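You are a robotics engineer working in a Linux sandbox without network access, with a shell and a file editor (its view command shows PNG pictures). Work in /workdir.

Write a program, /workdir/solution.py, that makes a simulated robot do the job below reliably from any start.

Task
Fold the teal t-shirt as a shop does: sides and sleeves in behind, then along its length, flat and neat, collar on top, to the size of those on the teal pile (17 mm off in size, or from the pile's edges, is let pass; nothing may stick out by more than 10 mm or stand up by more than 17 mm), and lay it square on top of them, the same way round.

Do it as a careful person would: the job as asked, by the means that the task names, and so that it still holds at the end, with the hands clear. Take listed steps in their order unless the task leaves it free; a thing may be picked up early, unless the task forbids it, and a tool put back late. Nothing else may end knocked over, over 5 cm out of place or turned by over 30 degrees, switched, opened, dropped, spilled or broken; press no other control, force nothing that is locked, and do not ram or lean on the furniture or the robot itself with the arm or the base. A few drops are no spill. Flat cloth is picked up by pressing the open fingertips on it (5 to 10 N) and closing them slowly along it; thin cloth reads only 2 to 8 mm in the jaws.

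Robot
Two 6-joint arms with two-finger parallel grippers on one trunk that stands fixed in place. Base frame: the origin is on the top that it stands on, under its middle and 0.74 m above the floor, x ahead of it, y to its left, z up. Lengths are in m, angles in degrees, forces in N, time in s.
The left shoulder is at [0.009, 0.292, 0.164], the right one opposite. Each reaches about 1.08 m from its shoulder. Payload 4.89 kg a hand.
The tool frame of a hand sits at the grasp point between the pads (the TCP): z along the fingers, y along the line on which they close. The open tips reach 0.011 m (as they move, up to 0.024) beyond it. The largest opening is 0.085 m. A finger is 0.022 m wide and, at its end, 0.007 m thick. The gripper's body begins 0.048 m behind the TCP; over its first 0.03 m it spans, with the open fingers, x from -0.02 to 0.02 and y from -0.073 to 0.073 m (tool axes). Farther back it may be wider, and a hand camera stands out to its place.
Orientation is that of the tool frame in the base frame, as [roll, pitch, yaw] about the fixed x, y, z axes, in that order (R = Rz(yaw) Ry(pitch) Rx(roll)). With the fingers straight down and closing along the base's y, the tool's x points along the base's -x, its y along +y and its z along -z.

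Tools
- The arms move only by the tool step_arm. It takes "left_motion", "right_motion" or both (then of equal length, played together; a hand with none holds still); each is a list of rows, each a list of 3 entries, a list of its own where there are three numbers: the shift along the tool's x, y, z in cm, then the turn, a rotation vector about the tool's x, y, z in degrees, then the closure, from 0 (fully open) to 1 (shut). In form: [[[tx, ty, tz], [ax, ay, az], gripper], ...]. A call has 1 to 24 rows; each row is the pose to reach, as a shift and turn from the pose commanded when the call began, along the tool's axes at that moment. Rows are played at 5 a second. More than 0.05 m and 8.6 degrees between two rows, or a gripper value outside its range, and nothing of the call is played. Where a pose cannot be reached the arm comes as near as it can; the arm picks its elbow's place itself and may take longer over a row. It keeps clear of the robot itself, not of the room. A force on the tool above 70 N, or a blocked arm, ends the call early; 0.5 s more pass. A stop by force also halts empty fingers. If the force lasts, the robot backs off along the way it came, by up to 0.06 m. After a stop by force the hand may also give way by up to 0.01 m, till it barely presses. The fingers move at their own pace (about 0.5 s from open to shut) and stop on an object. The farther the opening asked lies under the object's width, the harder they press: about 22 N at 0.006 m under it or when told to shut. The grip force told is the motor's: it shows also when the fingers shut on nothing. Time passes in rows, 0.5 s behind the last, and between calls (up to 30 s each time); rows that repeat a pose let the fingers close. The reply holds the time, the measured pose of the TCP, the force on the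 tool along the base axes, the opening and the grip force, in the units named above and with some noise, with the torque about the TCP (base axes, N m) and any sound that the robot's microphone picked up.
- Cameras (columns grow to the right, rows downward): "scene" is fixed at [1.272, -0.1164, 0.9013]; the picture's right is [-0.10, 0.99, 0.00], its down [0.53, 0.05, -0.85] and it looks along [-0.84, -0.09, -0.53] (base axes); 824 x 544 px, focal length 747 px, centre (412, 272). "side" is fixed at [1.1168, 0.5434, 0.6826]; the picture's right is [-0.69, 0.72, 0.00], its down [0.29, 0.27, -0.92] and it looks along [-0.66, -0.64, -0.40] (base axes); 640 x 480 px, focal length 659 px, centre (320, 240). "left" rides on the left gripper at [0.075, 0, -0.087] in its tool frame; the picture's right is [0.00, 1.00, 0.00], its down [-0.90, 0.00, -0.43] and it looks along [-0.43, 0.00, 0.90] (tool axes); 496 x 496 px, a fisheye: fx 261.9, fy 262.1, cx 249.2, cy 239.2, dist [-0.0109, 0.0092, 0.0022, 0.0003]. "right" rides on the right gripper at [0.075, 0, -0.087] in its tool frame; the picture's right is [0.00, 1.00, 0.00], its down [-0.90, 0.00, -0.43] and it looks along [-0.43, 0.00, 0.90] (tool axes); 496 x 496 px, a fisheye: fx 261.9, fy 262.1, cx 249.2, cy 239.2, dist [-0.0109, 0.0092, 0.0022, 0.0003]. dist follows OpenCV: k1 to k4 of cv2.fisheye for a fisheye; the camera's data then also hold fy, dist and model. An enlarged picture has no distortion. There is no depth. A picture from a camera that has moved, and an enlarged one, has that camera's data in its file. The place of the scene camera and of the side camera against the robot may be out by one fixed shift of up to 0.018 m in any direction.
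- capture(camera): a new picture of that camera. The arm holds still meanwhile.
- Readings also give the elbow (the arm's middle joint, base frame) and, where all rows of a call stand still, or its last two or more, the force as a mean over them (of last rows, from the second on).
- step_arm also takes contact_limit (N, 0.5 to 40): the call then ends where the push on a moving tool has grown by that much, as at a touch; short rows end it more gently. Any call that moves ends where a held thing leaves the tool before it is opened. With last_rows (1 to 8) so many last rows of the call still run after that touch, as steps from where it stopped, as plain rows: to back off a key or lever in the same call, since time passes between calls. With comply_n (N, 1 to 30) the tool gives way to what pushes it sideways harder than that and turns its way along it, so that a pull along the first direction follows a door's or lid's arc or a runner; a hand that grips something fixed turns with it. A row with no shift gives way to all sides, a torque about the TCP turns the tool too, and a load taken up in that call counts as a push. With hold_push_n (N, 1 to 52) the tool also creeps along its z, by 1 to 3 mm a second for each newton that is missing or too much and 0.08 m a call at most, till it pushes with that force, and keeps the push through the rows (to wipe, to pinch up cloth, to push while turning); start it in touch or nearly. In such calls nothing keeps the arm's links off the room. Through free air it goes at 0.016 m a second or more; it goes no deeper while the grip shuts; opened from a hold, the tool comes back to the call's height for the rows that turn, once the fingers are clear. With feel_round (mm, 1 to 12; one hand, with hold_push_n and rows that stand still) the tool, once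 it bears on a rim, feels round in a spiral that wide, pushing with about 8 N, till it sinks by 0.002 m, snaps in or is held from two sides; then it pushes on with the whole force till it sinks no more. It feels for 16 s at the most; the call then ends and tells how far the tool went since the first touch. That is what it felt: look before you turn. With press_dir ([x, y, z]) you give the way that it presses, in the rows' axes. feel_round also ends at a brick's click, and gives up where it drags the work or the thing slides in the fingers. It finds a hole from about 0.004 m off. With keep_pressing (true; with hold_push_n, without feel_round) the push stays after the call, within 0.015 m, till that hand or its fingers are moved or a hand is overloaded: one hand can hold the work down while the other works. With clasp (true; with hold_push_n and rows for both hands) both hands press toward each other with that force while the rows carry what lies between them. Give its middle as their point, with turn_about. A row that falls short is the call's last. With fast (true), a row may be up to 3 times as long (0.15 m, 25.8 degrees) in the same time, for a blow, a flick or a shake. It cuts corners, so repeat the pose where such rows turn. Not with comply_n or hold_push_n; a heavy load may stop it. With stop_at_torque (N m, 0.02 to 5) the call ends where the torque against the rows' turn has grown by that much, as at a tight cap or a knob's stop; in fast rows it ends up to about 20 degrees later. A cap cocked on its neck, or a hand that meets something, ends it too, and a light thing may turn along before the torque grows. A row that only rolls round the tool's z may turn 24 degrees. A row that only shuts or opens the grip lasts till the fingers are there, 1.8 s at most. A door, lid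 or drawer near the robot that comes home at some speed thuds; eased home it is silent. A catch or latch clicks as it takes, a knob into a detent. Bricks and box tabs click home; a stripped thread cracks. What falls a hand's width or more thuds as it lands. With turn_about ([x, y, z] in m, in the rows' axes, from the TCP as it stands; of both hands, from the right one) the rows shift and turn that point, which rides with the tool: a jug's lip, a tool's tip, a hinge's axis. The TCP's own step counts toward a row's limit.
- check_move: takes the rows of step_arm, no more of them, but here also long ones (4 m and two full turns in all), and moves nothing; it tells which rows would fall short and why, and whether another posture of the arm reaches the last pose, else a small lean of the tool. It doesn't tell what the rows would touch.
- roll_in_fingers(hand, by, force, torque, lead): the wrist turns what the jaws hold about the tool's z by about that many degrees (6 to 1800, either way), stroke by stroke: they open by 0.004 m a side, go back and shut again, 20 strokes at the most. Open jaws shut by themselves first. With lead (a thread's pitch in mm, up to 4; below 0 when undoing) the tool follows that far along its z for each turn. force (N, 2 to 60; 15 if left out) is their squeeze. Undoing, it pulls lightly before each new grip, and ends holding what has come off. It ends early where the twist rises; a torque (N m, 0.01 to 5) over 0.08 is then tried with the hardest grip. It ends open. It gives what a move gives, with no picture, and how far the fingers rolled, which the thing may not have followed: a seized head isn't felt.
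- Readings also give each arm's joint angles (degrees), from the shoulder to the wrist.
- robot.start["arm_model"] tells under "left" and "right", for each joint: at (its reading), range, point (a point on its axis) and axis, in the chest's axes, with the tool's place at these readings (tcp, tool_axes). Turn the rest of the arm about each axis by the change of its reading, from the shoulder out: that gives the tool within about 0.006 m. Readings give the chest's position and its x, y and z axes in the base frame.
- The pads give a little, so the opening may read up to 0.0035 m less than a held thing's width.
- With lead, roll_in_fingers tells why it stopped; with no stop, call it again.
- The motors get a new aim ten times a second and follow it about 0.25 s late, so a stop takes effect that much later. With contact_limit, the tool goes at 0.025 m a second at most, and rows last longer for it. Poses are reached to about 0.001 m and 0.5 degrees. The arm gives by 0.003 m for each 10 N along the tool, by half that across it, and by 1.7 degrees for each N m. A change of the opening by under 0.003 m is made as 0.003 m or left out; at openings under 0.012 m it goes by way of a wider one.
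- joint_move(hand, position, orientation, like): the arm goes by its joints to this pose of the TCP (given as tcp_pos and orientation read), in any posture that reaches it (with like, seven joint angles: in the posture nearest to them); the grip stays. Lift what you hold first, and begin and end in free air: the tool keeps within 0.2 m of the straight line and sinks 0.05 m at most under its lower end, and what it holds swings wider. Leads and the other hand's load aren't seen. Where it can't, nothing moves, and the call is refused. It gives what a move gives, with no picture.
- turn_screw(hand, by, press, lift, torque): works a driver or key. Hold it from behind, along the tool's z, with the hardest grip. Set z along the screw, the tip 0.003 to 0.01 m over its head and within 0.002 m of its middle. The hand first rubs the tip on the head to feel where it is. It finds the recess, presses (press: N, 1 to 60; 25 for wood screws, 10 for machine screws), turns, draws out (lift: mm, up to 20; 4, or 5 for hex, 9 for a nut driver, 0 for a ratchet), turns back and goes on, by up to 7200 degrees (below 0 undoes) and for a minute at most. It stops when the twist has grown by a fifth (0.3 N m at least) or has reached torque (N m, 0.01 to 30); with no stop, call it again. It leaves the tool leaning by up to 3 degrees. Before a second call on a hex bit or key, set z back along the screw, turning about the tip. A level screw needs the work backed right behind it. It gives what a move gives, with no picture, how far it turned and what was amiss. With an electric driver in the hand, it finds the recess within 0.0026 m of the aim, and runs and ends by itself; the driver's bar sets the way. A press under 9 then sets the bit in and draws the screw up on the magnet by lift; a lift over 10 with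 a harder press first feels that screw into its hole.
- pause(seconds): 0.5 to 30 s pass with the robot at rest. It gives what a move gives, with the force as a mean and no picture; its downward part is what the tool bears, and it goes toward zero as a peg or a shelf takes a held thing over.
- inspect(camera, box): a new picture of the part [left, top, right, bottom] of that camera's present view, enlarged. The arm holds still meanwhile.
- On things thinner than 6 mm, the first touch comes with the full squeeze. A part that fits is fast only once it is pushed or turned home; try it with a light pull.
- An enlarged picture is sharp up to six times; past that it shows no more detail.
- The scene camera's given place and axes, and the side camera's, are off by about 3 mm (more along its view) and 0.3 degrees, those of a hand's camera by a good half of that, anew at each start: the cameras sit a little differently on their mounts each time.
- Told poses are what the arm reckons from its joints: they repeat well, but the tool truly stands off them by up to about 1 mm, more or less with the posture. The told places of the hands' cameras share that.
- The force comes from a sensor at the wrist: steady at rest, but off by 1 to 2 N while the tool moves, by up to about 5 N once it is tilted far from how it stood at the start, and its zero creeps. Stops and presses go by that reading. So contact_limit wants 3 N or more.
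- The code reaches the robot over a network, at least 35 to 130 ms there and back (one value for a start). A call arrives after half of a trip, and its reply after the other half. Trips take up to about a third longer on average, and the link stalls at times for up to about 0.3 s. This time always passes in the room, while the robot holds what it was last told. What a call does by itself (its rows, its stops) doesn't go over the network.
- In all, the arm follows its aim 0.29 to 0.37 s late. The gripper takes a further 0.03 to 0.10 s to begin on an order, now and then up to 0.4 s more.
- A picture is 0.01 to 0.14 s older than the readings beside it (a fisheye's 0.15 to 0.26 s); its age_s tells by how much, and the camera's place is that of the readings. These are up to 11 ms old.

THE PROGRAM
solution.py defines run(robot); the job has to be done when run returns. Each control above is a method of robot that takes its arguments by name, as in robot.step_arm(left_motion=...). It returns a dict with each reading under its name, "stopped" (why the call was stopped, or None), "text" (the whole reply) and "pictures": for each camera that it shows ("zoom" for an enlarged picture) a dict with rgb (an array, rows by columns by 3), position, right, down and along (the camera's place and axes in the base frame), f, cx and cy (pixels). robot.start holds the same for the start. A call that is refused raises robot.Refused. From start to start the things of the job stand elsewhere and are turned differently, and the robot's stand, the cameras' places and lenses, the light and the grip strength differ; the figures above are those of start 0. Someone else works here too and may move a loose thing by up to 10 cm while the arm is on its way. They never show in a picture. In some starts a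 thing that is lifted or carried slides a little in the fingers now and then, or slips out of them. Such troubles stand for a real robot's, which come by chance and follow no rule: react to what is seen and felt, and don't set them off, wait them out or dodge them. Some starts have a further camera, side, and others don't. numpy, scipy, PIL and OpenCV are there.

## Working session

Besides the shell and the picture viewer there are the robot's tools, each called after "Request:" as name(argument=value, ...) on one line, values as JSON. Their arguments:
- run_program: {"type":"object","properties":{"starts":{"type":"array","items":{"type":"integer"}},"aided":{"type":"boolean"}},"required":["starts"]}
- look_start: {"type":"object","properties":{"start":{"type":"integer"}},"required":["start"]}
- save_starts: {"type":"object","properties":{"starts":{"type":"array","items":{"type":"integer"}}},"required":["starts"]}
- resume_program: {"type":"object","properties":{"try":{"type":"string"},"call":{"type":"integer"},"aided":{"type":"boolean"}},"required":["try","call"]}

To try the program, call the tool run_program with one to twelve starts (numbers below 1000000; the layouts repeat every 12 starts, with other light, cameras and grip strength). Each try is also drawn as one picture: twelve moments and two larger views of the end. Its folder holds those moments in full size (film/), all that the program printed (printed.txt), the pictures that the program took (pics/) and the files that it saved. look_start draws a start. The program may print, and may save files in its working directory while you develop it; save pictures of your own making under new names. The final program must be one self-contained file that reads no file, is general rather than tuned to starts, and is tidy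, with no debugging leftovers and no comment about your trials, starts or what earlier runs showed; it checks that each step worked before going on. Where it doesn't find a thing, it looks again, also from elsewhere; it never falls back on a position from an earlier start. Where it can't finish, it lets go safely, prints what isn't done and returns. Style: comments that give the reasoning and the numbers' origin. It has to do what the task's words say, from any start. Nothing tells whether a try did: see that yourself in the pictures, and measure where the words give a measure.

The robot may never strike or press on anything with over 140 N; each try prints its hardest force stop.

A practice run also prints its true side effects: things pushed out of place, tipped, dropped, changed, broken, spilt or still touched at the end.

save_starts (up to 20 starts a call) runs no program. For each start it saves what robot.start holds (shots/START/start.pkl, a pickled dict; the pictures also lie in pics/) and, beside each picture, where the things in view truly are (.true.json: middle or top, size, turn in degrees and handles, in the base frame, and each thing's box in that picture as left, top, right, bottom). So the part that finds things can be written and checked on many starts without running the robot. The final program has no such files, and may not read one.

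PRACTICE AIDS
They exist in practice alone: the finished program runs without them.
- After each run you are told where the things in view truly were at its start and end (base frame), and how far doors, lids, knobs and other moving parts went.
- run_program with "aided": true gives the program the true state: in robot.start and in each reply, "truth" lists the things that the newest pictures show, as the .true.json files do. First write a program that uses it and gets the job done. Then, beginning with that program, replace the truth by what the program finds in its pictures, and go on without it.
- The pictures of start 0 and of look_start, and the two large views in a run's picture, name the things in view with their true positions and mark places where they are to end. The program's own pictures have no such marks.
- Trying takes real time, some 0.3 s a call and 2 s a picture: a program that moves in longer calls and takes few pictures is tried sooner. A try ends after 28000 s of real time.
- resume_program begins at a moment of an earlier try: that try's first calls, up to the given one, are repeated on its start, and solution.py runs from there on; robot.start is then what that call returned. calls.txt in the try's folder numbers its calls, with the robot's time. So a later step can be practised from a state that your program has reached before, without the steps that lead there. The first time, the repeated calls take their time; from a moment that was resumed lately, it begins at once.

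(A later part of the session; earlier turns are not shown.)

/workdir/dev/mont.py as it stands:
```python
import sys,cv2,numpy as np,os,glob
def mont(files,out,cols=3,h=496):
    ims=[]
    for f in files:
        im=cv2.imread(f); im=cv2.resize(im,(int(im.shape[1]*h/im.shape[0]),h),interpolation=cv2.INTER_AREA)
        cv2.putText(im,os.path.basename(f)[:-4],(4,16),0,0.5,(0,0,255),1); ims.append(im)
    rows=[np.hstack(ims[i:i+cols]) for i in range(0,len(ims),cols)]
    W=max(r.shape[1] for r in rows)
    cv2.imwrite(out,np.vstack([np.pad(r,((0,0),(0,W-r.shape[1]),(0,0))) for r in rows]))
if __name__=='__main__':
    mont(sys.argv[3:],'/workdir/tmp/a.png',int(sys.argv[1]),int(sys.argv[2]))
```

View /workdir/tmp/a.png

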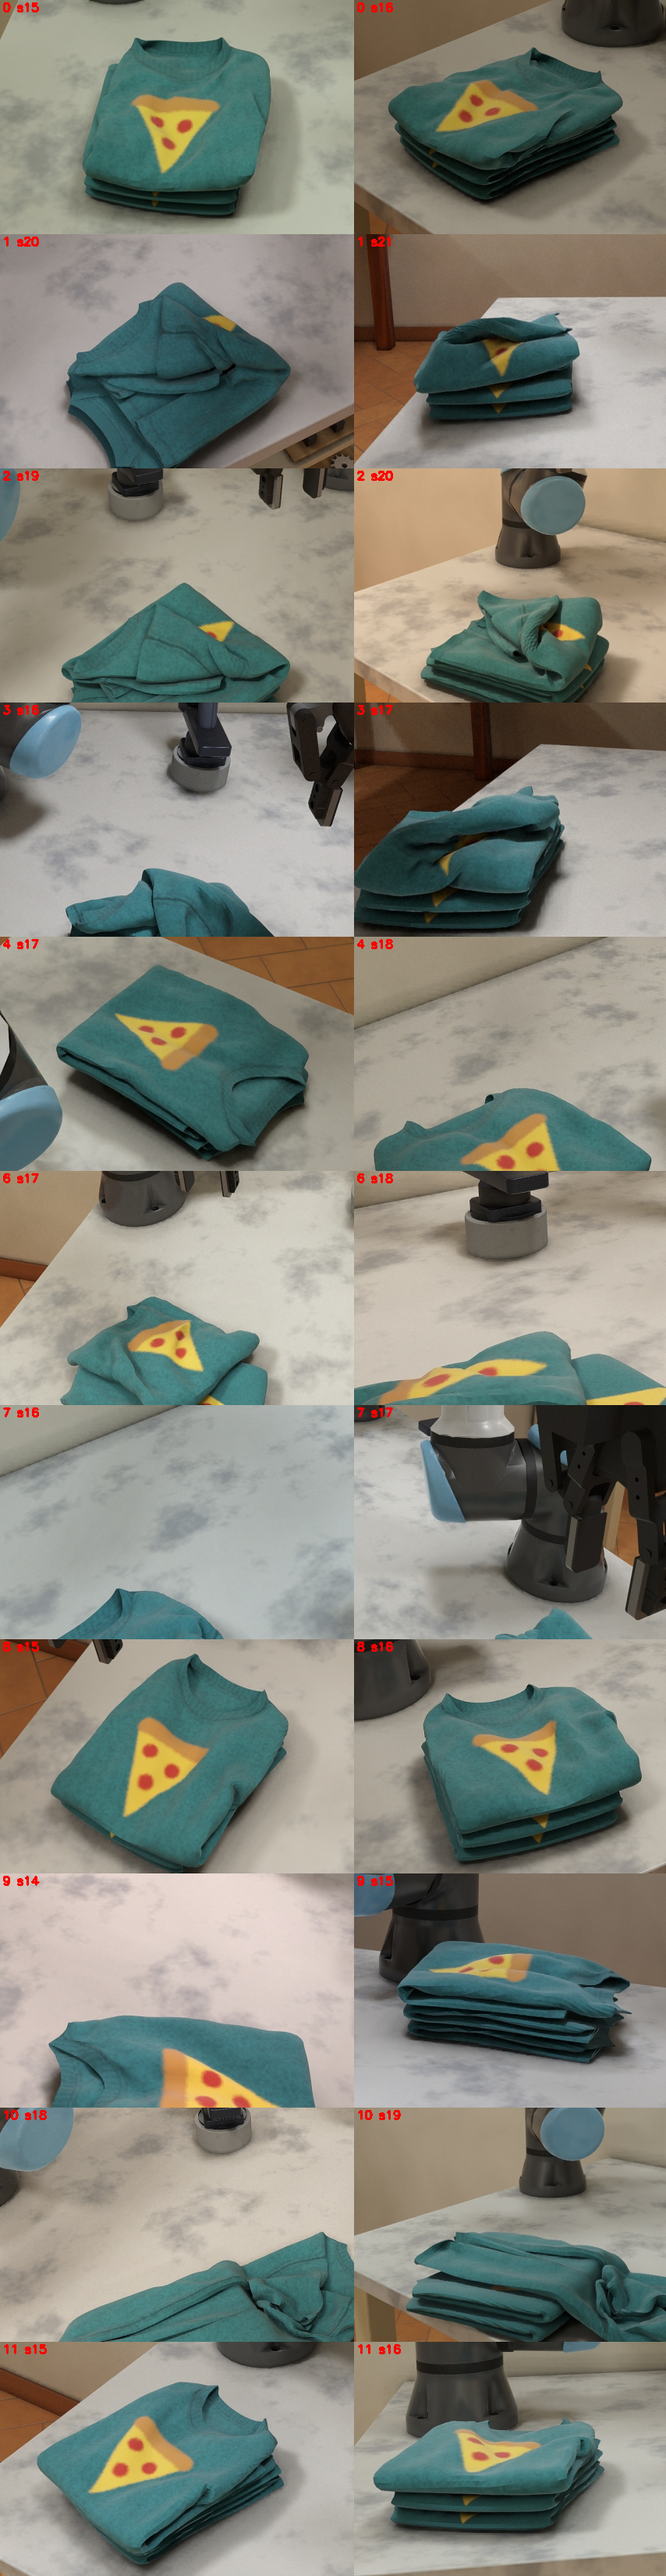

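```bash
cd /workdir && for s in 4 6 7 8 9 10 11; do echo == $s; grep -v '  step' runs/032_start$s/log.txt | grep -vE '^(V |span|TRUTH|pinched|taut|EDGES (side|refit)|side|diagonal)' | awk '!(/^FINAL/ && $0==l){print} /^FINAL/{l=$0}' | cut -c1-220; done
```

```text
== 4
bearings (0.254+0.616j 0.999-0.044j) 0.560 0.285+0.373j -0.000
lie 0.150 -61.2 False False ((0.000 0.000) (0.000 0.000) (0.628 0.235)) 0.212
lie 0.922 1.418 True False ((0.881 0.923) (0.999 0.999) (0.983 0.960)) 1.050
length 0.426 0.519+0.019j
strip 0.780 0.018 0.435 0.190
pile 0.254+0.624j -2.929 (((0.252 0.621 0.031) -4.000) ((0.262 0.620 0.010) -6.000))
EDGES strip 0.390-0.045j -94.5 sides -87/88 -88/88 -90/89 -91/90 -92/89 -91/91 -90/91 -91/92 -94/94 -91/94 ends -14/402 -10/419 -9/413 -7/424 -8/411
fit 0.757 0.938 0.019
pile 0.254+0.624j -2.917 (((0.252 0.621 0.031) -4.000) ((0.262 0.620 0.010) -6.000))
pile 0.375+0.142j 72.5 (((0.373 0.140 0.031) 72.0) ((0.361 0.166 0.010) 66.0))
pile 0.404+0.117j 86.2 (((0.402 0.118 0.031) 85.0) ((0.394 0.141 0.010) 80.0))
EDGES strip 0.391-0.041j -94.6 sides -87/88 -89/89 -90/89 -91/90 -92/90 -92/91 -90/91 -91/92 -94/94 -91/95 ends -15/402 -11/419 -10/413 -7/424 -9/412
fit 0.752 0.937 0.019
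pile 0.404+0.117j 86.2 (((0.402 0.118 0.031) 85.0))
EDGES foot 0.429+0.178j -95.9 sides -102/86 -98/86 -96/88 -97/91 -89/93 ends 196/391 195/410 193/401 191/410 190/396
beyond 0.235 0.992 -0.237-0.010j -2.015
EDGES placed 0.392+0.004j 85.0 sides -109/84 -104/92 -97/92 -95/96 -95/93 ends 11/226 9/238 6/230 7/231 9/223
FINAL top 0.079 corners (-0.103+0.087j -0.097-0.104j 0.120-0.081j 0.109+0.088j) own (0.066+0.020j 0.069-0.032j 0.026-0.059j 0.008+0.016j) pile moved 0.001+0.002j
packet 0.025-0.009j 1.788 over (0.011 0.011) larger (0.005 0.015)
pile 0.404+0.117j 86.2 (((0.402 0.118 0.031) 85.0) ((0.394 0.141 0.010) 80.0))
EDGES placed 0.143+0.642j -8.000 sides -107/85 -103/94 -97/93 -94/97 -92/94 ends 16/228 14/240 10/231 11/239 13/227
FINAL top 0.078 corners (-0.098-0.103j 0.119-0.080j 0.109+0.087j -0.103+0.087j) own (0.066+0.019j 0.069-0.033j 0.025-0.059j 0.010+0.013j) pile moved 0.002+0.002j
packet 0.025-0.009j 1.788 over (0.011 0.013) larger (0.004 0.017)
pile 0.260+0.625j -8.550 (((0.256 0.626 0.031) -8.000) ((0.280 0.635 0.010) -13.0))
EDGES placed 0.143+0.642j -8.000 sides -105/85 -104/95 -98/95 -96/99 -93/96 ends 14/228 13/241 10/231 12/242 12/228
FINAL top 0.074 corners (-0.100-0.106j 0.119-0.081j 0.109+0.088j -0.103+0.088j) own (0.066+0.019j 0.069-0.034j 0.025-0.059j 0.009+0.012j) pile moved -0.004+0.001j
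packet 0.025-0.009j 1.788 over (0.010 0.010) larger (0.004 0.016)
pile 0.260+0.625j -7.716 (((0.256 0.626 0.031) -8.000) ((0.280 0.635 0.010) -13.0))
END None 349.2
== 6
bearings (0.275-0.252j -0.872-0.489j) 0.502 0.171-0.081j 0.120
lie 0.125 -57.9 False False ((0.000 0.581) (0.000 0.000) (0.000 0.450)) 0.203
lie 0.921 6.999 True False ((0.838 0.969) (0.999 0.951) (0.971 0.938)) 1.035
length 0.416 0.502+0.172j
strip 0.783 0.015 0.436 0.182
pile 0.278-0.249j -150.3 (((0.277 -0.248 0.031) 209.0) ((0.271 -0.252 0.010) 206.0))
EDGES strip 0.458+0.103j 104.7 sides -75/84 -85/87 -91/88 -91/89 -88/90 -86/91 -85/87 -88/83 -88/84 -83/86 ends 27/403 -15/417 -13/406 -15/418 -18/402
fit 0.732 0.910 0.022
pile 0.277-0.249j -150.4 (((0.277 -0.248 0.031) 209.0) ((0.271 -0.252 0.010) 206.0))
pile 0.500-0.061j -74.3 (((0.500 -0.061 0.031) -75.0) ((0.510 -0.071 -0.024) -78.0))
EDGES strip 0.458+0.103j 104.9 sides -76/85 -86/87 -91/88 -91/89 -88/90 -85/91 -85/87 -88/83 -88/84 -83/86 ends 23/404 -15/417 -12/406 -14/419 -17/402
fit 0.735 0.918 0.020
pile 0.500-0.061j -74.3 (((0.504 -0.068 0.031) -77.0))
EDGES foot 0.517-0.137j 104.2 sides -86/95 -84/89 -87/86 -86/85 -80/84 ends 210/396 209/412 208/400 207/412 206/393
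beyond 0.223 0.989 -0.222+0.004j -1.533
EDGES placed 0.477+0.044j -77.0 sides -106/85 -101/90 -94/93 -91/95 -88/96 ends 3/202 0/217 -4/205 -5/207 -5/203
FINAL top 0.079 corners (0.088+0.093j -0.114+0.086j -0.106-0.106j 0.101-0.070j) own (0.077+0.038j 0.073-0.025j -0.031+0.002j -0.005-0.041j) pile moved 0.007+0.001j
packet 0.007+0.006j 4.041 over (0.002 0.007) larger (-0.001 0.008)
pile 0.500-0.061j -74.3 (((0.503 -0.068 0.031) -77.0) ((0.509 -0.079 -0.025) -80.0))
EDGES placed 0.466-0.077j -87.0 sides -88/49 -137/48 -152/20 -174/44 -188/42 -191/31 ends 20/267 18/256 18/231 22/64
FINAL top 0.085 corners (-0.004+0.041j -0.084-0.127j 0.099-0.199j 0.143-0.001j) own (0.135-0.052j 0.103-0.131j 0.034-0.065j 0.036-0.116j) pile moved -0.048+0.197j
EDGES placed 0.466-0.077j -87.0 sides -80/50 -130/48 -142/46 -163/44 -177/42 -182/39 ends 22/261 18/261 17/240 20/102
EDGES placed 0.466-0.077j -87.0 sides -137/48 -146/46 -169/44 -185/30 -199/40 ends 32/276 30/260 30/231 34/100
EDGES placed 0.466-0.077j -87.0 sides -92/50 -138/48 -160/46 -179/44 -193/38 -176/0 ends 11/256 8/251 9/222 10/100
TROUBLE the shirt does not lie face up on the pile
END the shirt does not lie face up on the pile 266.0
== 7
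bearings (0.268+0.650j 0.993+0.116j) 0.560 0.312+0.301j -0.000
lie 0.113 -88.4 False False ((0.000 0.000) (0.000 0.000) (0.632 0.519)) 0.214
lie 0.928 2.439 True False ((0.857 0.933) (0.999 0.999) (0.968 0.976)) 1.042
length 0.425 0.507+0.016j
strip 0.821 0.014 0.432 0.185
pile 0.266+0.657j 6.480 (((0.264 0.654 0.031) 6.000) ((0.276 0.663 0.010) 3.000))
EDGES strip 0.389-0.049j -94.4 sides -86/87 -87/88 -88/89 -88/89 -88/88 -89/88 -89/88 -93/89 -90/91 -89/90 ends -7/405 -7/419 -9/414 -10/421 -12/400
fit 0.786 0.953 0.014
pile 0.265+0.657j 6.436 (((0.264 0.654 0.031) 6.000) ((0.276 0.663 0.010) 3.000))
pile 0.403+0.114j 89.4 (((0.402 0.115 0.031) 89.0) ((0.400 0.125 0.010) 86.0))
EDGES strip 0.389-0.047j -94.4 sides -86/87 -87/88 -88/89 -88/89 -88/88 -89/88 -89/88 -93/89 -90/90 -88/90 ends -6/405 -7/418 -9/414 -10/421 -11/398
fit 0.787 0.952 0.015
pile 0.403+0.114j 89.4 (((0.402 0.117 0.031) 89.0))
EDGES foot 0.402+0.182j -90.2 sides -89/90 -91/90 -92/89 -90/89 -88/86 ends 198/390 199/409 199/404 199/412 200/386
beyond 0.230 0.996 -0.232-0.001j 0.407
EDGES placed 0.400+0.003j 89.0 sides -91/90 -88/95 -94/99 -96/100 -92/95 ends 13/215 10/229 6/228 6/230 4/219
FINAL top 0.099 corners (-0.107+0.093j -0.097-0.086j 0.104-0.075j 0.106+0.088j) own (0.069+0.025j 0.077-0.023j -0.042-0.001j 0.031+0.020j) pile moved 0.003+0.001j
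packet 0.019+0.005j 3.544 over (0.010 0.009) larger (0.002 0.010)
pile 0.403+0.114j 89.4 (((0.402 0.117 0.031) 89.0))
EDGES placed 0.154+0.640j 6.000 sides -86/91 -86/95 -91/100 -92/101 -88/96 ends 19/213 15/231 8/231 8/237 7/220
FINAL top 0.095 corners (-0.109+0.094j -0.095-0.084j 0.094-0.080j 0.105+0.090j) own (0.067+0.027j 0.075-0.019j -0.043-0.000j 0.028+0.019j) pile moved 0.002-0.005j
EDGES placed 0.154+0.640j 6.000 sides -87/91 -86/96 -90/101 -91/101 -87/96 ends 15/213 15/232 16/234 20/238 21/222
EDGES placed 0.154+0.640j 6.000 sides -85/92 -89/98 -90/103 -90/101 -91/95 ends 19/214 16/231 8/230 8/235 7/219
EDGES placed 0.154+0.640j 6.000 sides -87/94 -87/93 -94/98 -95/101 -88/99 ends 18/211 15/231 8/231 8/238 6/221
TROUBLE the shirt does not lie face up on the pile
pile 0.278+0.655j 6.781 (((0.275 0.654 0.031) 6.000) ((0.287 0.662 0.010) 4.000))
lie 0.078 106.8 False True ((0.000 0.000) (0.000 0.000) (0.000 0.000)) 0.208
lie 0.879 3.786 True False ((0.860 0.969) (0.972 0.993) (0.000 0.000)) 0.967
TEXT ()
TROUBLE stopped in row 3 (right hand): the held thing left the tool; the commanded pose is now the measured one
END stopped in row 3 (right hand): the held thing left the tool; the commanded pose is now the measured one 486.0
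== 8
bearings (0.371-0.333j -0.993+0.122j) 0.554 0.216-0.110j 0.040
lie 0.121 131.5 False False ((0.000 0.000) (0.000 0.000) (0.626 0.000)) 0.215
lie 0.923 1.984 True False ((0.850 0.931) (0.999 1.000) (0.935 0.933)) 1.057
length 0.427 0.516+0.038j
strip 0.785 0.022 0.442 0.192
pile 0.372-0.342j 172.1 (((0.375 -0.338 0.031) 171.0) ((0.366 -0.329 0.010) 169.0))
EDGES strip 0.427+0.039j 99.1 sides -88/89 -90/89 -90/90 -91/92 -92/92 -92/92 -93/93 -94/96 -93/95 -88/87 ends -25/401 -19/416 -11/413 -7/417 -8/404
fit 0.727 0.918 0.023
pile 0.372-0.339j 172.1 (((0.375 -0.338 0.031) 171.0) ((0.366 -0.329 0.010) 169.0))
pile 0.456-0.124j -80.5 (((0.458 -0.123 0.031) -81.0) ((0.465 -0.135 0.010) -83.0))
EDGES strip 0.425+0.040j 99.0 sides -89/89 -90/89 -91/90 -91/92 -92/92 -93/92 -93/93 -95/96 -94/95 -88/87 ends -24/403 -19/417 -11/414 -7/418 -7/404
fit 0.724 0.917 0.023
pile 0.456-0.124j -80.5 (((0.459 -0.125 0.031) -81.0) ((0.465 -0.137 0.010) -83.0))
EDGES foot 0.438-0.194j 98.1 sides -102/87 -97/96 -97/97 -92/94 -84/87 ends 199/390 198/410 197/403 196/409 195/390
beyond 0.230 0.986 -0.233-0.021j -1.441
EDGES placed 0.441-0.012j -81.0 sides -115/81 -111/77 -114/84 -113/86 -104/83 ends 9/220 7/230 5/231 6/234 12/213
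FINAL top 0.089 corners (0.109+0.079j -0.104+0.083j -0.096-0.108j 0.105-0.086j) own (0.068+0.018j 0.060-0.030j -0.004-0.021j 0.003-0.002j) pile moved 0.002+0.003j
packet 0.018+0.001j 3.400 over (0.008 0.019) larger (0.001 0.015)
pile 0.456-0.124j -80.5 (((0.459 -0.125 0.031) -81.0) ((0.465 -0.137 0.010) -83.0))
EDGES placed 0.483-0.357j 171.0 sides -110/84 -105/83 -107/88 -108/92 -97/89 ends 14/219 13/231 9/235 10/238 11/224
FINAL top 0.088 corners (-0.094-0.109j 0.109-0.080j 0.107+0.079j -0.104+0.081j) own (0.067+0.018j 0.060-0.030j -0.003-0.021j 0.002-0.002j) pile moved 0.002-0.000j
packet 0.018+0.001j 3.400 over (0.007 0.017) larger (0.002 0.014)
pile 0.366-0.339j 171.3 (((0.370 -0.339 0.031) 171.0) ((0.361 -0.330 0.010) 169.0))
EDGES placed 0.483-0.357j 171.0 sides -107/82 -105/84 -108/87 -108/90 -99/87 ends 12/222 9/234 7/235 9/241 10/225
FINAL top 0.084 corners (-0.098-0.109j 0.109-0.083j 0.109+0.077j -0.108+0.080j) own (0.068+0.018j 0.060-0.029j -0.003-0.021j 0.002-0.003j) pile moved -0.004-0.000j
packet 0.018+0.001j 3.400 over (0.009 0.016) larger (0.006 0.013)
pile 0.367-0.337j 171.1 (((0.370 -0.339 0.031) 171.0) ((0.361 -0.330 0.010) 169.0))
END None 276.7
== 9
bearings (0.207+0.228j 0.959+0.283j) 0.560 0.228+0.016j -0.160
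lie 0.102 143.7 False False ((0.000 0.000) (0.000 0.000) (0.000 0.467)) 0.196
lie 0.890 0.925 True False ((0.863 0.857) (0.999 0.999) (0.949 0.945)) 1.075
length 0.430 0.516-0.164j
strip 0.718 0.023 0.440 0.192
pile 0.209+0.225j 16.4 (((0.214 0.226 0.031) 16.0) ((0.223 0.238 0.010) 13.0))
EDGES strip 0.438-0.064j -98.5 sides -88/90 -92/92 -94/93 -96/93 -95/93 -94/95 -93/94 -92/92 -89/90 -84/86 ends -5/403 -5/430 -4/422 -3/437 -3/424
fit 0.757 0.892 0.027
pile 0.210+0.226j 16.4 (((0.214 0.226 0.031) 16.0) ((0.223 0.238 0.010) 13.0))
pile 0.460+0.100j 82.9 (((0.464 0.100 0.031) 82.0) ((0.467 0.110 0.010) 80.0))
EDGES strip 0.438-0.063j -98.4 sides -89/90 -92/92 -94/93 -96/93 -95/94 -94/95 -92/94 -92/92 -89/90 -85/86 ends -5/405 -5/429 -5/422 -3/436 -4/423
fit 0.752 0.895 0.026
pile 0.460+0.100j 82.9 (((0.464 0.102 0.031) 82.0) ((0.468 0.112 0.010) 80.0))
EDGES foot 0.483+0.159j -100.2 sides -102/88 -98/86 -97/88 -86/86 -79/84 ends 196/386 195/410 192/402 190/413 188/400
beyond 0.240 0.979 -0.238+0.000j -3.083
EDGES placed 0.448-0.011j 82.0 sides -85/104 -85/106 -84/108 -81/109 -77/104 ends 7/182 6/231 5/225 6/228 6/223
FINAL top 0.079 corners (-0.109+0.100j -0.106-0.087j 0.117-0.066j 0.110+0.089j) own (0.061+0.035j 0.066-0.017j 0.018+0.014j 0.006-0.003j) pile moved 0.002-0.004j
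packet 0.024+0.007j 1.467 over (0.014 0.012) larger (0.006 0.005)
pile 0.460+0.100j 82.9 (((0.464 0.102 0.031) 82.0) ((0.468 0.112 0.010) 80.0))
EDGES placed 0.109+0.201j 12.0 sides -86/104 -83/105 -83/106 -81/106 -81/99 ends 4/196 3/225 0/219 2/230 3/218
FINAL top 0.078 corners (-0.109+0.101j -0.106-0.086j 0.114-0.063j 0.110+0.083j) own (0.057+0.032j 0.064-0.017j 0.015+0.015j 0.004-0.003j) pile moved 0.011-0.003j
packet 0.024+0.007j 1.467 over (0.014 0.011) larger (0.006 0.005)
pile 0.213+0.225j 12.0 (((0.221 0.225 0.031) 12.0) ((0.231 0.238 0.010) 9.000))
EDGES placed 0.114+0.227j 9.000 sides -87/102 -85/102 -87/103 -84/103 -83/98 ends 0/195 -2/230 -6/213 -3/228 -2/214
FINAL top 0.076 corners (-0.114+0.097j -0.111-0.087j 0.110-0.070j 0.106+0.085j) own (0.054+0.029j 0.061-0.021j 0.011+0.011j 0.001-0.006j) pile moved 0.017+0.018j
packet 0.024+0.007j 1.467 over (0.015 0.010) larger (0.009 0.003)
pile 0.216+0.243j 9.708 (((0.227 0.245 0.031) 9.000) ((0.238 0.256 0.010) 6.000))
END None 265.6
== 10
bearings (0.282-0.276j -0.957-0.289j) 0.556 0.289-0.052j 0.100
lie 0.104 153.4 False False ((0.000 0.000) (0.000 0.000) (0.492 0.000)) 0.212
TROUBLE a hand has lost the shirt
pile 0.284-0.273j -163.0 (((0.284 -0.270 0.031) 197.0) ((0.275 -0.282 0.010) 194.0))
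lie 0.122 -127.8 False False ((0.000 0.000) (0.000 0.000) (0.536 0.000)) 0.180
lie 0.895 2.222 True False ((0.862 0.940) (0.913 0.991) (0.000 0.935)) 1.072
lie 0.910 1.752 True False ((0.870 0.873) (0.918 0.974) (0.951 0.985)) 1.049
length 0.426 0.514+0.118j
strip 0.779 0.018 0.438 0.179
pile 0.285-0.271j -162.9 (((0.284 -0.270 0.031) 197.0) ((0.275 -0.282 0.010) 194.0))
EDGES strip 0.443+0.057j 101.5 sides -86/87 -88/87 -88/88 -88/88 -86/88 -87/87 -87/87 -88/86 -84/85 -85/85 ends -12/400 -9/418 -8/411 -13/423 -18/409
fit 0.765 0.939 0.018
pile 0.284-0.271j -162.9 (((0.284 -0.270 0.031) 197.0) ((0.275 -0.282 0.010) 194.0))
pile 0.477-0.106j -74.6 (((0.477 -0.106 0.031) -75.0) ((0.490 -0.115 0.010) -78.0))
EDGES strip 0.444+0.057j 101.6 sides -86/87 -88/87 -88/88 -88/88 -86/88 -87/87 -87/87 -88/86 -84/86 -85/84 ends -11/400 -9/419 -8/412 -12/424 -18/409
fit 0.758 0.936 0.018
pile 0.477-0.106j -74.6 (((0.478 -0.114 0.031) -73.0) ((0.489 -0.123 0.010) -76.0))
EDGES foot 0.485-0.241j 106.7 sides -92/86 -93/85 -85/85 -85/86 ends 261/390 262/410 263/401 263/412 260/396
beyond 0.165 0.997 -0.168-0.035j 1.314
TROUBLE the hem half does not lie right on the pile
END the hem half does not lie right on the pile 372.5
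== 11
bearings (0.377-0.340j -0.984+0.177j) 0.558 0.232-0.023j 0.030
lie 0.102 126.6 False False ((0.000 0.000) (0.000 0.000) (0.455 0.000)) 0.215
lie 0.848 4.215 True False ((0.852 0.859) (0.998 0.999) (0.960 0.969)) 1.081
length 0.433 0.516+0.057j
strip 0.780 0.024 0.447 0.185
pile 0.377-0.348j 169.0 (((0.378 -0.347 0.031) 169.0) ((0.369 -0.340 0.010) 167.0))
EDGES strip 0.421+0.051j 99.3 sides -89/91 -90/90 -90/89 -90/89 -91/90 -91/92 -91/93 -93/93 -90/91 -89/86 ends -30/401 -24/419 -15/412 -12/422 -13/405
fit 0.738 0.902 0.026
pile 0.378-0.346j 169.1 (((0.378 -0.347 0.031) 169.0) ((0.369 -0.340 0.010) 167.0))
pile 0.451-0.110j -77.5 (((0.451 -0.111 0.031) -77.0) ((0.460 -0.123 0.010) -79.0))
EDGES strip 0.421+0.050j 99.3 sides -89/90 -90/90 -90/89 -90/90 -91/90 -91/91 -91/93 -93/93 -90/91 -89/86 ends -26/400 -25/419 -15/412 -12/422 -12/405
fit 0.737 0.901 0.026
pile 0.451-0.110j -77.5 (((0.452 -0.114 0.031) -77.0) ((0.461 -0.126 0.010) -79.0))
EDGES foot 0.448-0.172j 103.3 sides -97/90 -94/92 -95/92 -89/90 -84/86 ends 189/388 190/410 191/403 191/410 192/392
beyond 0.237 0.995 -0.239-0.021j 0.799
EDGES placed 0.426-0.002j -77.0 sides -98/95 -93/90 -100/90 -95/91 -85/93 ends -5/205 -6/219 -4/219 -2/224 0/216
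FINAL top 0.087 corners (0.104+0.085j -0.111+0.092j -0.110-0.099j 0.104-0.070j) own (0.068+0.032j 0.054-0.028j -0.039+0.019j -0.017-0.002j) pile moved 0.004-0.000j
packet 0.010+0.005j 2.783 over (0.002 0.006) larger (0.003 0.006)
pile 0.451-0.110j -77.5 (((0.452 -0.114 0.031) -77.0) ((0.461 -0.126 0.010) -79.0))
EDGES placed 0.486-0.369j 166.0 sides -100/93 -95/90 -100/89 -96/88 -88/91 ends -1/206 -2/223 0/221 1/227 2/217
FINAL top 0.083 corners (-0.110-0.101j 0.104-0.070j 0.102+0.084j -0.112+0.092j) own (0.067+0.031j 0.054-0.028j -0.039+0.018j -0.016-0.001j) pile moved 0.004-0.004j
packet 0.010+0.005j 2.783 over (0.001 0.008) larger (0.001 0.009)
pile 0.376-0.339j 164.8 (((0.375 -0.341 0.031) 166.0) ((0.366 -0.337 0.010) 164.0))
EDGES placed 0.486-0.369j 166.0 sides -99/93 -98/92 -102/91 -97/92 -89/92 ends 0/207 -2/224 0/222 1/231 2/220
FINAL top 0.076 corners (-0.111-0.100j 0.103-0.071j 0.105+0.085j -0.112+0.094j) own (0.067+0.032j 0.054-0.028j -0.039+0.018j -0.016-0.001j) pile moved 0.000+0.002j
packet 0.010+0.005j 2.783 over (0.002 0.007) larger (0.003 0.009)
pile 0.375-0.339j 164.4 (((0.375 -0.341 0.031) 166.0) ((0.366 -0.337 0.010) 164.0))
END None 305.7
```

```bash
cd /workdir && for s in 0 1 2 3; do echo == $s; grep -A16 '^beyond' runs/032_start$s/log.txt | cut -c1-200; done
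```

```text
== 0
beyond 0.236 0.939 -0.235-0.020j -2.472
  step 23 t 242.8 real 986  err 0.001 (l (0.451 0.218 0.042) [-0.1, 0.0, 0.6] 0.0308) (r (0.315 0.187 0.043) [0.4, 0.7, 0.9] 0.0315) top (0.067)
  step 1 t 243.8 real 993  err 0.001 (l (0.452 0.218 0.029) [-0.5, 0.3, 1.3] 0.0308) (r (0.315 0.187 0.030) [0.7, 0.1, 1.0] 0.0315) top (0.067)
  step 1 t 244.8 real 1001  err 0.003 (l (0.452 0.218 0.028) [-1.2, 0.5, 6.5] 0.0308) (r (0.315 0.187 0.028) [0.9, 0.7, 3.3] 0.0315) top (0.067)
  step 1 t 245.7 real 1009  err 0.004 (l (0.452 0.217 0.027) [-1.8, -0.1, 8.1] 0.0312) (r (0.315 0.187 0.027) [0.8, 0.3, 7.3] 0.0315) top (0.067)
  step 5 t 248.2 real 1030  err 0.004 (l (0.458 0.204 0.028) [-0.7, 1.7, 8.0] 0.0025) (r (0.317 0.173 0.028) [0.4, 3.1, 10.0] 0.0029) top (0.067)
pinched ((left 0.003 7.400) (right 0.003 9.100))
  step 6 t 250.2 real 1049  err 0.001 (l (0.486 0.157 0.111) [-0.2, 0.4, -0.9] 0.0021) (r (0.346 0.122 0.111) [0.4, 0.2, 0.3] 0.0029) top (0.095)
  step 5 t 252.2 real 1072  err 0.001 (l (0.562 -0.194 0.100) [-0.9, 0.0, 0.4] 0.0021) (r (0.426 -0.228 0.097) [2.5, 1.9, 0.5] 0.0029) top (0.091)
  step 2 t 253.4 real 1082  err 0.001 (l (0.564 -0.202 0.083) [-0.7, -0.7, 0.8] 0.0021) (r (0.428 -0.237 0.080) [2.3, 1.8, 0.4] 0.0029) top (0.092)
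  step 4 t 255.2 real 1095  err 0.001 (l (0.568 -0.227 0.144) [-0.1, -0.1, -0.1] 0.0199) (r (0.434 -0.265 0.141) [2.3, 1.8, 0.0] 0.0207) top (0.089)
  step 21 t 260.2 real 1101  err 0.001 (r (0.500 -0.111 0.324) [0.2, 0.0, 0.3] 0.0395) (l (0.419 0.500 0.324) [0.3, -0.8, -0.2] 0.0401) top (0.089)
TRUTH view 12 t 260.2 ((0.515 -0.179 0.057) (0.468 -0.170 0.050) (0.461 -0.111 0.055) (0.415 -0.109 0.055)) (0.511 -0.219 0.061) top 0.089 open 0.290 rect (0.184 0.175)
EDGES placed 0.446-0.002j -78.0 sides -102/83 -98/84 -97/87 -97/90 -92/92 ends 8/217 4/219 -3/226 -2/219 -1/209
FINAL top 0.089 corners (0.072+0.096j -0.111+0.073j -0.093-0.101j 0.100-0.088j) own (0.073+0.031j 0.054-0.014j -0.005-0.008j -0.016-0.053j) pile moved 0.002-0.004j
packet 0.004+0.001j 6.223 over (0.002 0.010) larger (0.003 0.004)
pile 0.473-0.112j -77.4 (((0.470 -0.114 0.031) -78.0) ((0.476 -0.126 0.010) -80.0))
== 1
beyond 0.235 0.996 -0.233+0.008j -2.670
  step 23 t 325.4 real 1424  err 0.001 (l (0.470 0.220 0.042) [-1.4, 0.5, -0.5] 0.0307) (r (0.331 0.202 0.044) [0.3, 0.5, -0.1] 0.0317) top (0.060)
  step 1 t 326.3 real 1428  err 0.001 (l (0.470 0.220 0.028) [-0.9, -0.6, 1.3] 0.0307) (r (0.331 0.203 0.030) [-0.1, -0.3, 1.3] 0.0317) top (0.060)
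  step 1 t 327.1 real 1433  err 0.003 (l (0.470 0.220 0.027) [-2.1, -0.2, 5.1] 0.0307) (r (0.331 0.203 0.029) [-0.4, -0.6, 6.2] 0.0317) top (0.060)
  step 5 t 329.4 real 1445  err 0.003 (l (0.476 0.205 0.028) [-2.1, 1.4, 7.0] 0.0016) (r (0.333 0.188 0.030) [0.1, 1.7, 6.4] 0.0026) top (0.060)
pinched ((left 0.002 7.500) (right 0.003 6.500))
  step 5 t 331.3 real 1454  err 0.001 (l (0.475 0.152 0.110) [-0.5, 0.2, -1.6] 0.0000) (r (0.332 0.124 0.111) [0.5, 0.2, -0.5] 0.0019) top (0.094)
  step 5 t 333.3 real 1466  err 0.001 (l (0.537 -0.201 0.099) [-0.8, -0.1, 0.3] 0.0000) (r (0.398 -0.229 0.098) [0.0, 1.0, 0.9] 0.0019) top (0.111)
  step 1 t 334.1 real 1470  err 0.000 (l (0.538 -0.210 0.082) [-1.6, -0.7, 0.2] 0.0000) (r (0.399 -0.238 0.081) [-0.4, 0.8, 1.5] 0.0026) top (0.110)
  step 4 t 335.6 real 1477  err 0.000 (l (0.541 -0.235 0.143) [-0.5, -0.8, -0.8] 0.0179) (r (0.405 -0.266 0.141) [-0.1, 0.5, 0.7] 0.0205) top (0.110)
  step 21 t 340.5 real 1480  err 0.001 (r (0.499 -0.114 0.324) [-0.1, 0.5, -0.7] 0.0403) (l (0.419 0.500 0.324) [-0.7, -0.6, -0.9] 0.0400) top (0.110)
TRUTH view 16 t 340.5 ((0.495 -0.184 0.060) (0.448 -0.184 0.054) (0.498 -0.093 0.066) (0.446 -0.083 0.059)) (0.383 -0.157 0.068) top 0.110 open 0.240 rect (0.197 0.182)
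EDGES placed 0.430-0.006j -81.0 sides -96/89 -93/93 -87/92 -82/92 -80/90 ends 16/196 13/209 5/201 -3/211 -6/194
FINAL top 0.110 corners (0.074+0.096j -0.122+0.083j -0.090-0.096j 0.096-0.071j) own (0.072+0.036j 0.064-0.010j -0.018+0.053j -0.036+0.004j) pile moved 0.004-0.003j
  step 2 t 341.9 real 1483  err 0.001 (r (0.499 -0.114 0.324) [-0.1, 0.5, -0.8] 0.0403) top (0.110)
TRUTH view 17 t 341.9 ((0.495 -0.184 0.060) (0.448 -0.184 0.054) (0.498 -0.093 0.066) (0.446 -0.083 0.059)) (0.383 -0.157 0.068) top 0.110 open 0.240 rect (0.197 0.182)
EDGES placed 0.430-0.006j -81.0 sides -96/88 -93/93 -88/92 -82/92 -81/90 ends 16/196 13/211 5/202 -2/212 -5/196
== 2
beyond 0.236 0.974 -0.234-0.000j -1.592
  step 23 t 289.1 real 1245  err 0.000 (l (0.440 0.210 0.042) [0.5, 0.2, -0.8] 0.0311) (r (0.301 0.190 0.043) [0.4, -0.5, 0.6] 0.0314) top (0.060)
  step 1 t 289.9 real 1250  err 0.001 (l (0.440 0.210 0.029) [0.2, 0.7, 1.6] 0.0311) (r (0.301 0.190 0.029) [0.2, 0.4, 0.7] 0.0314) top (0.060)
  step 1 t 290.7 real 1256  err 0.002 (l (0.440 0.210 0.028) [-0.9, 0.8, 6.6] 0.0311) (r (0.301 0.190 0.027) [-0.3, 0.3, 3.0] 0.0314) top (0.060)
  step 1 t 291.5 real 1262  err 0.003 (l (0.441 0.210 0.028) [-0.7, 0.7, 6.2] 0.0311) (r (0.301 0.190 0.026) [-0.5, -0.3, 6.8] 0.0314) top (0.060)
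  step 5 t 293.7 real 1277  err 0.003 (l (0.446 0.195 0.028) [0.5, 1.8, 5.2] 0.0015) (r (0.304 0.176 0.027) [-1.5, 1.1, 6.2] 0.0000) top (0.060)
pinched ((left 0.002 6.000) (right 0.000 5.600))
  step 3 t 295.0 real 1285  err 0.000 (r (0.302 0.186 0.042) [0.1, 0.1, 0.9] 0.0389) top (0.060)
  step 1 t 295.8 real 1290  err 0.001 (r (0.302 0.186 0.029) [0.3, 0.0, 0.5] 0.0389) top (0.060)
  step 1 t 296.6 real 1295  err 0.002 (r (0.301 0.186 0.026) [1.4, -0.3, 2.4] 0.0389) top (0.060)
  step 1 t 297.5 real 1299  err 0.004 (r (0.301 0.187 0.026) [0.5, -0.3, 7.4] 0.0392) top (0.060)
  step 5 t 299.7 real 1312  err 0.004 (r (0.305 0.168 0.027) [0.1, 1.9, 7.7] 0.0033) top (0.060)
pinched ((right 0.003 6.800))
  step 5 t 301.3 real 1320  err 0.001 (l (0.455 0.144 0.111) [0.3, 0.4, 0.7] 0.0000) (r (0.315 0.113 0.111) [0.6, 0.3, -0.2] 0.0033) top (0.096)
  step 5 t 303.3 real 1332  err 0.000 (l (0.525 -0.209 0.099) [0.9, 1.1, 0.5] 0.0000) (r (0.387 -0.239 0.097) [-0.7, -0.8, 0.2] 0.0033) top (0.100)
  step 1 t 304.1 real 1337  err 0.001 (l (0.527 -0.218 0.083) [0.8, 0.7, 0.8] 0.0000) (r (0.389 -0.249 0.081) [-0.6, -0.7, 1.0] 0.0033) top (0.099)
  step 4 t 305.6 real 1344  err 0.001 (l (0.530 -0.243 0.144) [0.2, 1.1, -0.2] 0.0181) (r (0.394 -0.277 0.141) [-0.5, -0.4, 0.4] 0.0211) top (0.098)
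== 3
beyond 0.231 0.997 -0.234+0.003j -0.081
  step 23 t 232.3 real 958  err 0.001 (l (0.454 0.220 0.043) [0.0, 0.2, 0.8] 0.0312) (r (0.315 0.191 0.042) [-0.5, 0.4, 0.6] 0.0308) top (0.060)
  step 1 t 233.3 real 964  err 0.001 (l (0.454 0.219 0.029) [-0.5, -0.4, 2.6] 0.0312) (r (0.315 0.191 0.028) [0.0, 0.1, 1.1] 0.0308) top (0.060)
  step 1 t 234.2 real 971  err 0.002 (l (0.454 0.219 0.028) [-0.8, -0.5, 5.8] 0.0312) (r (0.315 0.191 0.027) [-0.5, -0.4, 4.7] 0.0308) top (0.060)
  step 5 t 235.9 real 988  err 0.004 (l (0.459 0.205 0.028) [-1.4, 2.2, 9.3] 0.0000) (r (0.318 0.177 0.028) [-1.0, 1.7, 6.2] 0.0051) top (0.060)
pinched ((left 0.000 8.500) (right 0.005 5.600))
  step 3 t 237.3 real 1003  err 0.001 (l (0.455 0.216 0.042) [-0.8, 0.1, 1.4] 0.0386) top (0.060)
  step 1 t 238.2 real 1014  err 0.001 (l (0.455 0.216 0.029) [-1.4, -0.1, 3.0] 0.0386) top (0.060)
  step 1 t 239.2 real 1023  err 0.002 (l (0.456 0.216 0.028) [-1.9, -0.4, 6.6] 0.0394) top (0.060)
  step 5 t 241.6 real 1050  err 0.003 (l (0.462 0.198 0.029) [-0.5, 2.3, 9.6] 0.0016) top (0.060)
pinched ((left 0.002 8.200))
  step 6 t 243.5 real 1069  err 0.001 (l (0.464 0.150 0.111) [0.7, 0.8, 0.2] 0.0000) (r (0.321 0.123 0.111) [-0.2, 0.4, 0.3] 0.0027) top (0.096)
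  step 5 t 245.6 real 1091  err 0.001 (l (0.524 -0.204 0.099) [-1.4, 0.5, 0.1] 0.0000) (r (0.385 -0.231 0.098) [-0.2, -0.2, -0.1] 0.0027) top (0.112)
  step 1 t 246.7 real 1103  err 0.001 (l (0.525 -0.214 0.082) [-1.2, 0.0, 0.7] 0.0000) (r (0.386 -0.240 0.081) [-0.3, -0.5, -0.3] 0.0027) top (0.114)
  step 4 t 248.2 real 1115  err 0.001 (l (0.528 -0.238 0.143) [-0.9, 0.0, 0.2] 0.0179) (r (0.390 -0.268 0.141) [-0.1, -1.2, -0.5] 0.0207) top (0.112)
  step 21 t 253.2 real 1120  err 0.000 (r (0.500 -0.117 0.324) [-0.6, -0.2, -0.2] 0.0402) (l (0.420 0.500 0.324) [-1.1, -0.6, -0.4] 0.0402) top (0.112)
TRUTH view 12 t 253.2 ((0.481 -0.182 0.054) (0.429 -0.189 0.055) (0.476 -0.114 0.051) (0.398 -0.129 0.063)) (0.386 -0.195 0.073) top 0.112 open 0.250 rect (0.179 0.164)
```

```bash
cd /workdir && for s in 0 4 8 9 11; do ls runs/032_start$s/v*.jpg | tail -7 | sed -n '1p;3p;4p;7p'; done > tmp/l.txt; python3 dev/mont.py 4 400 $(cat tmp/l.txt)
```

```text
(no output)
```

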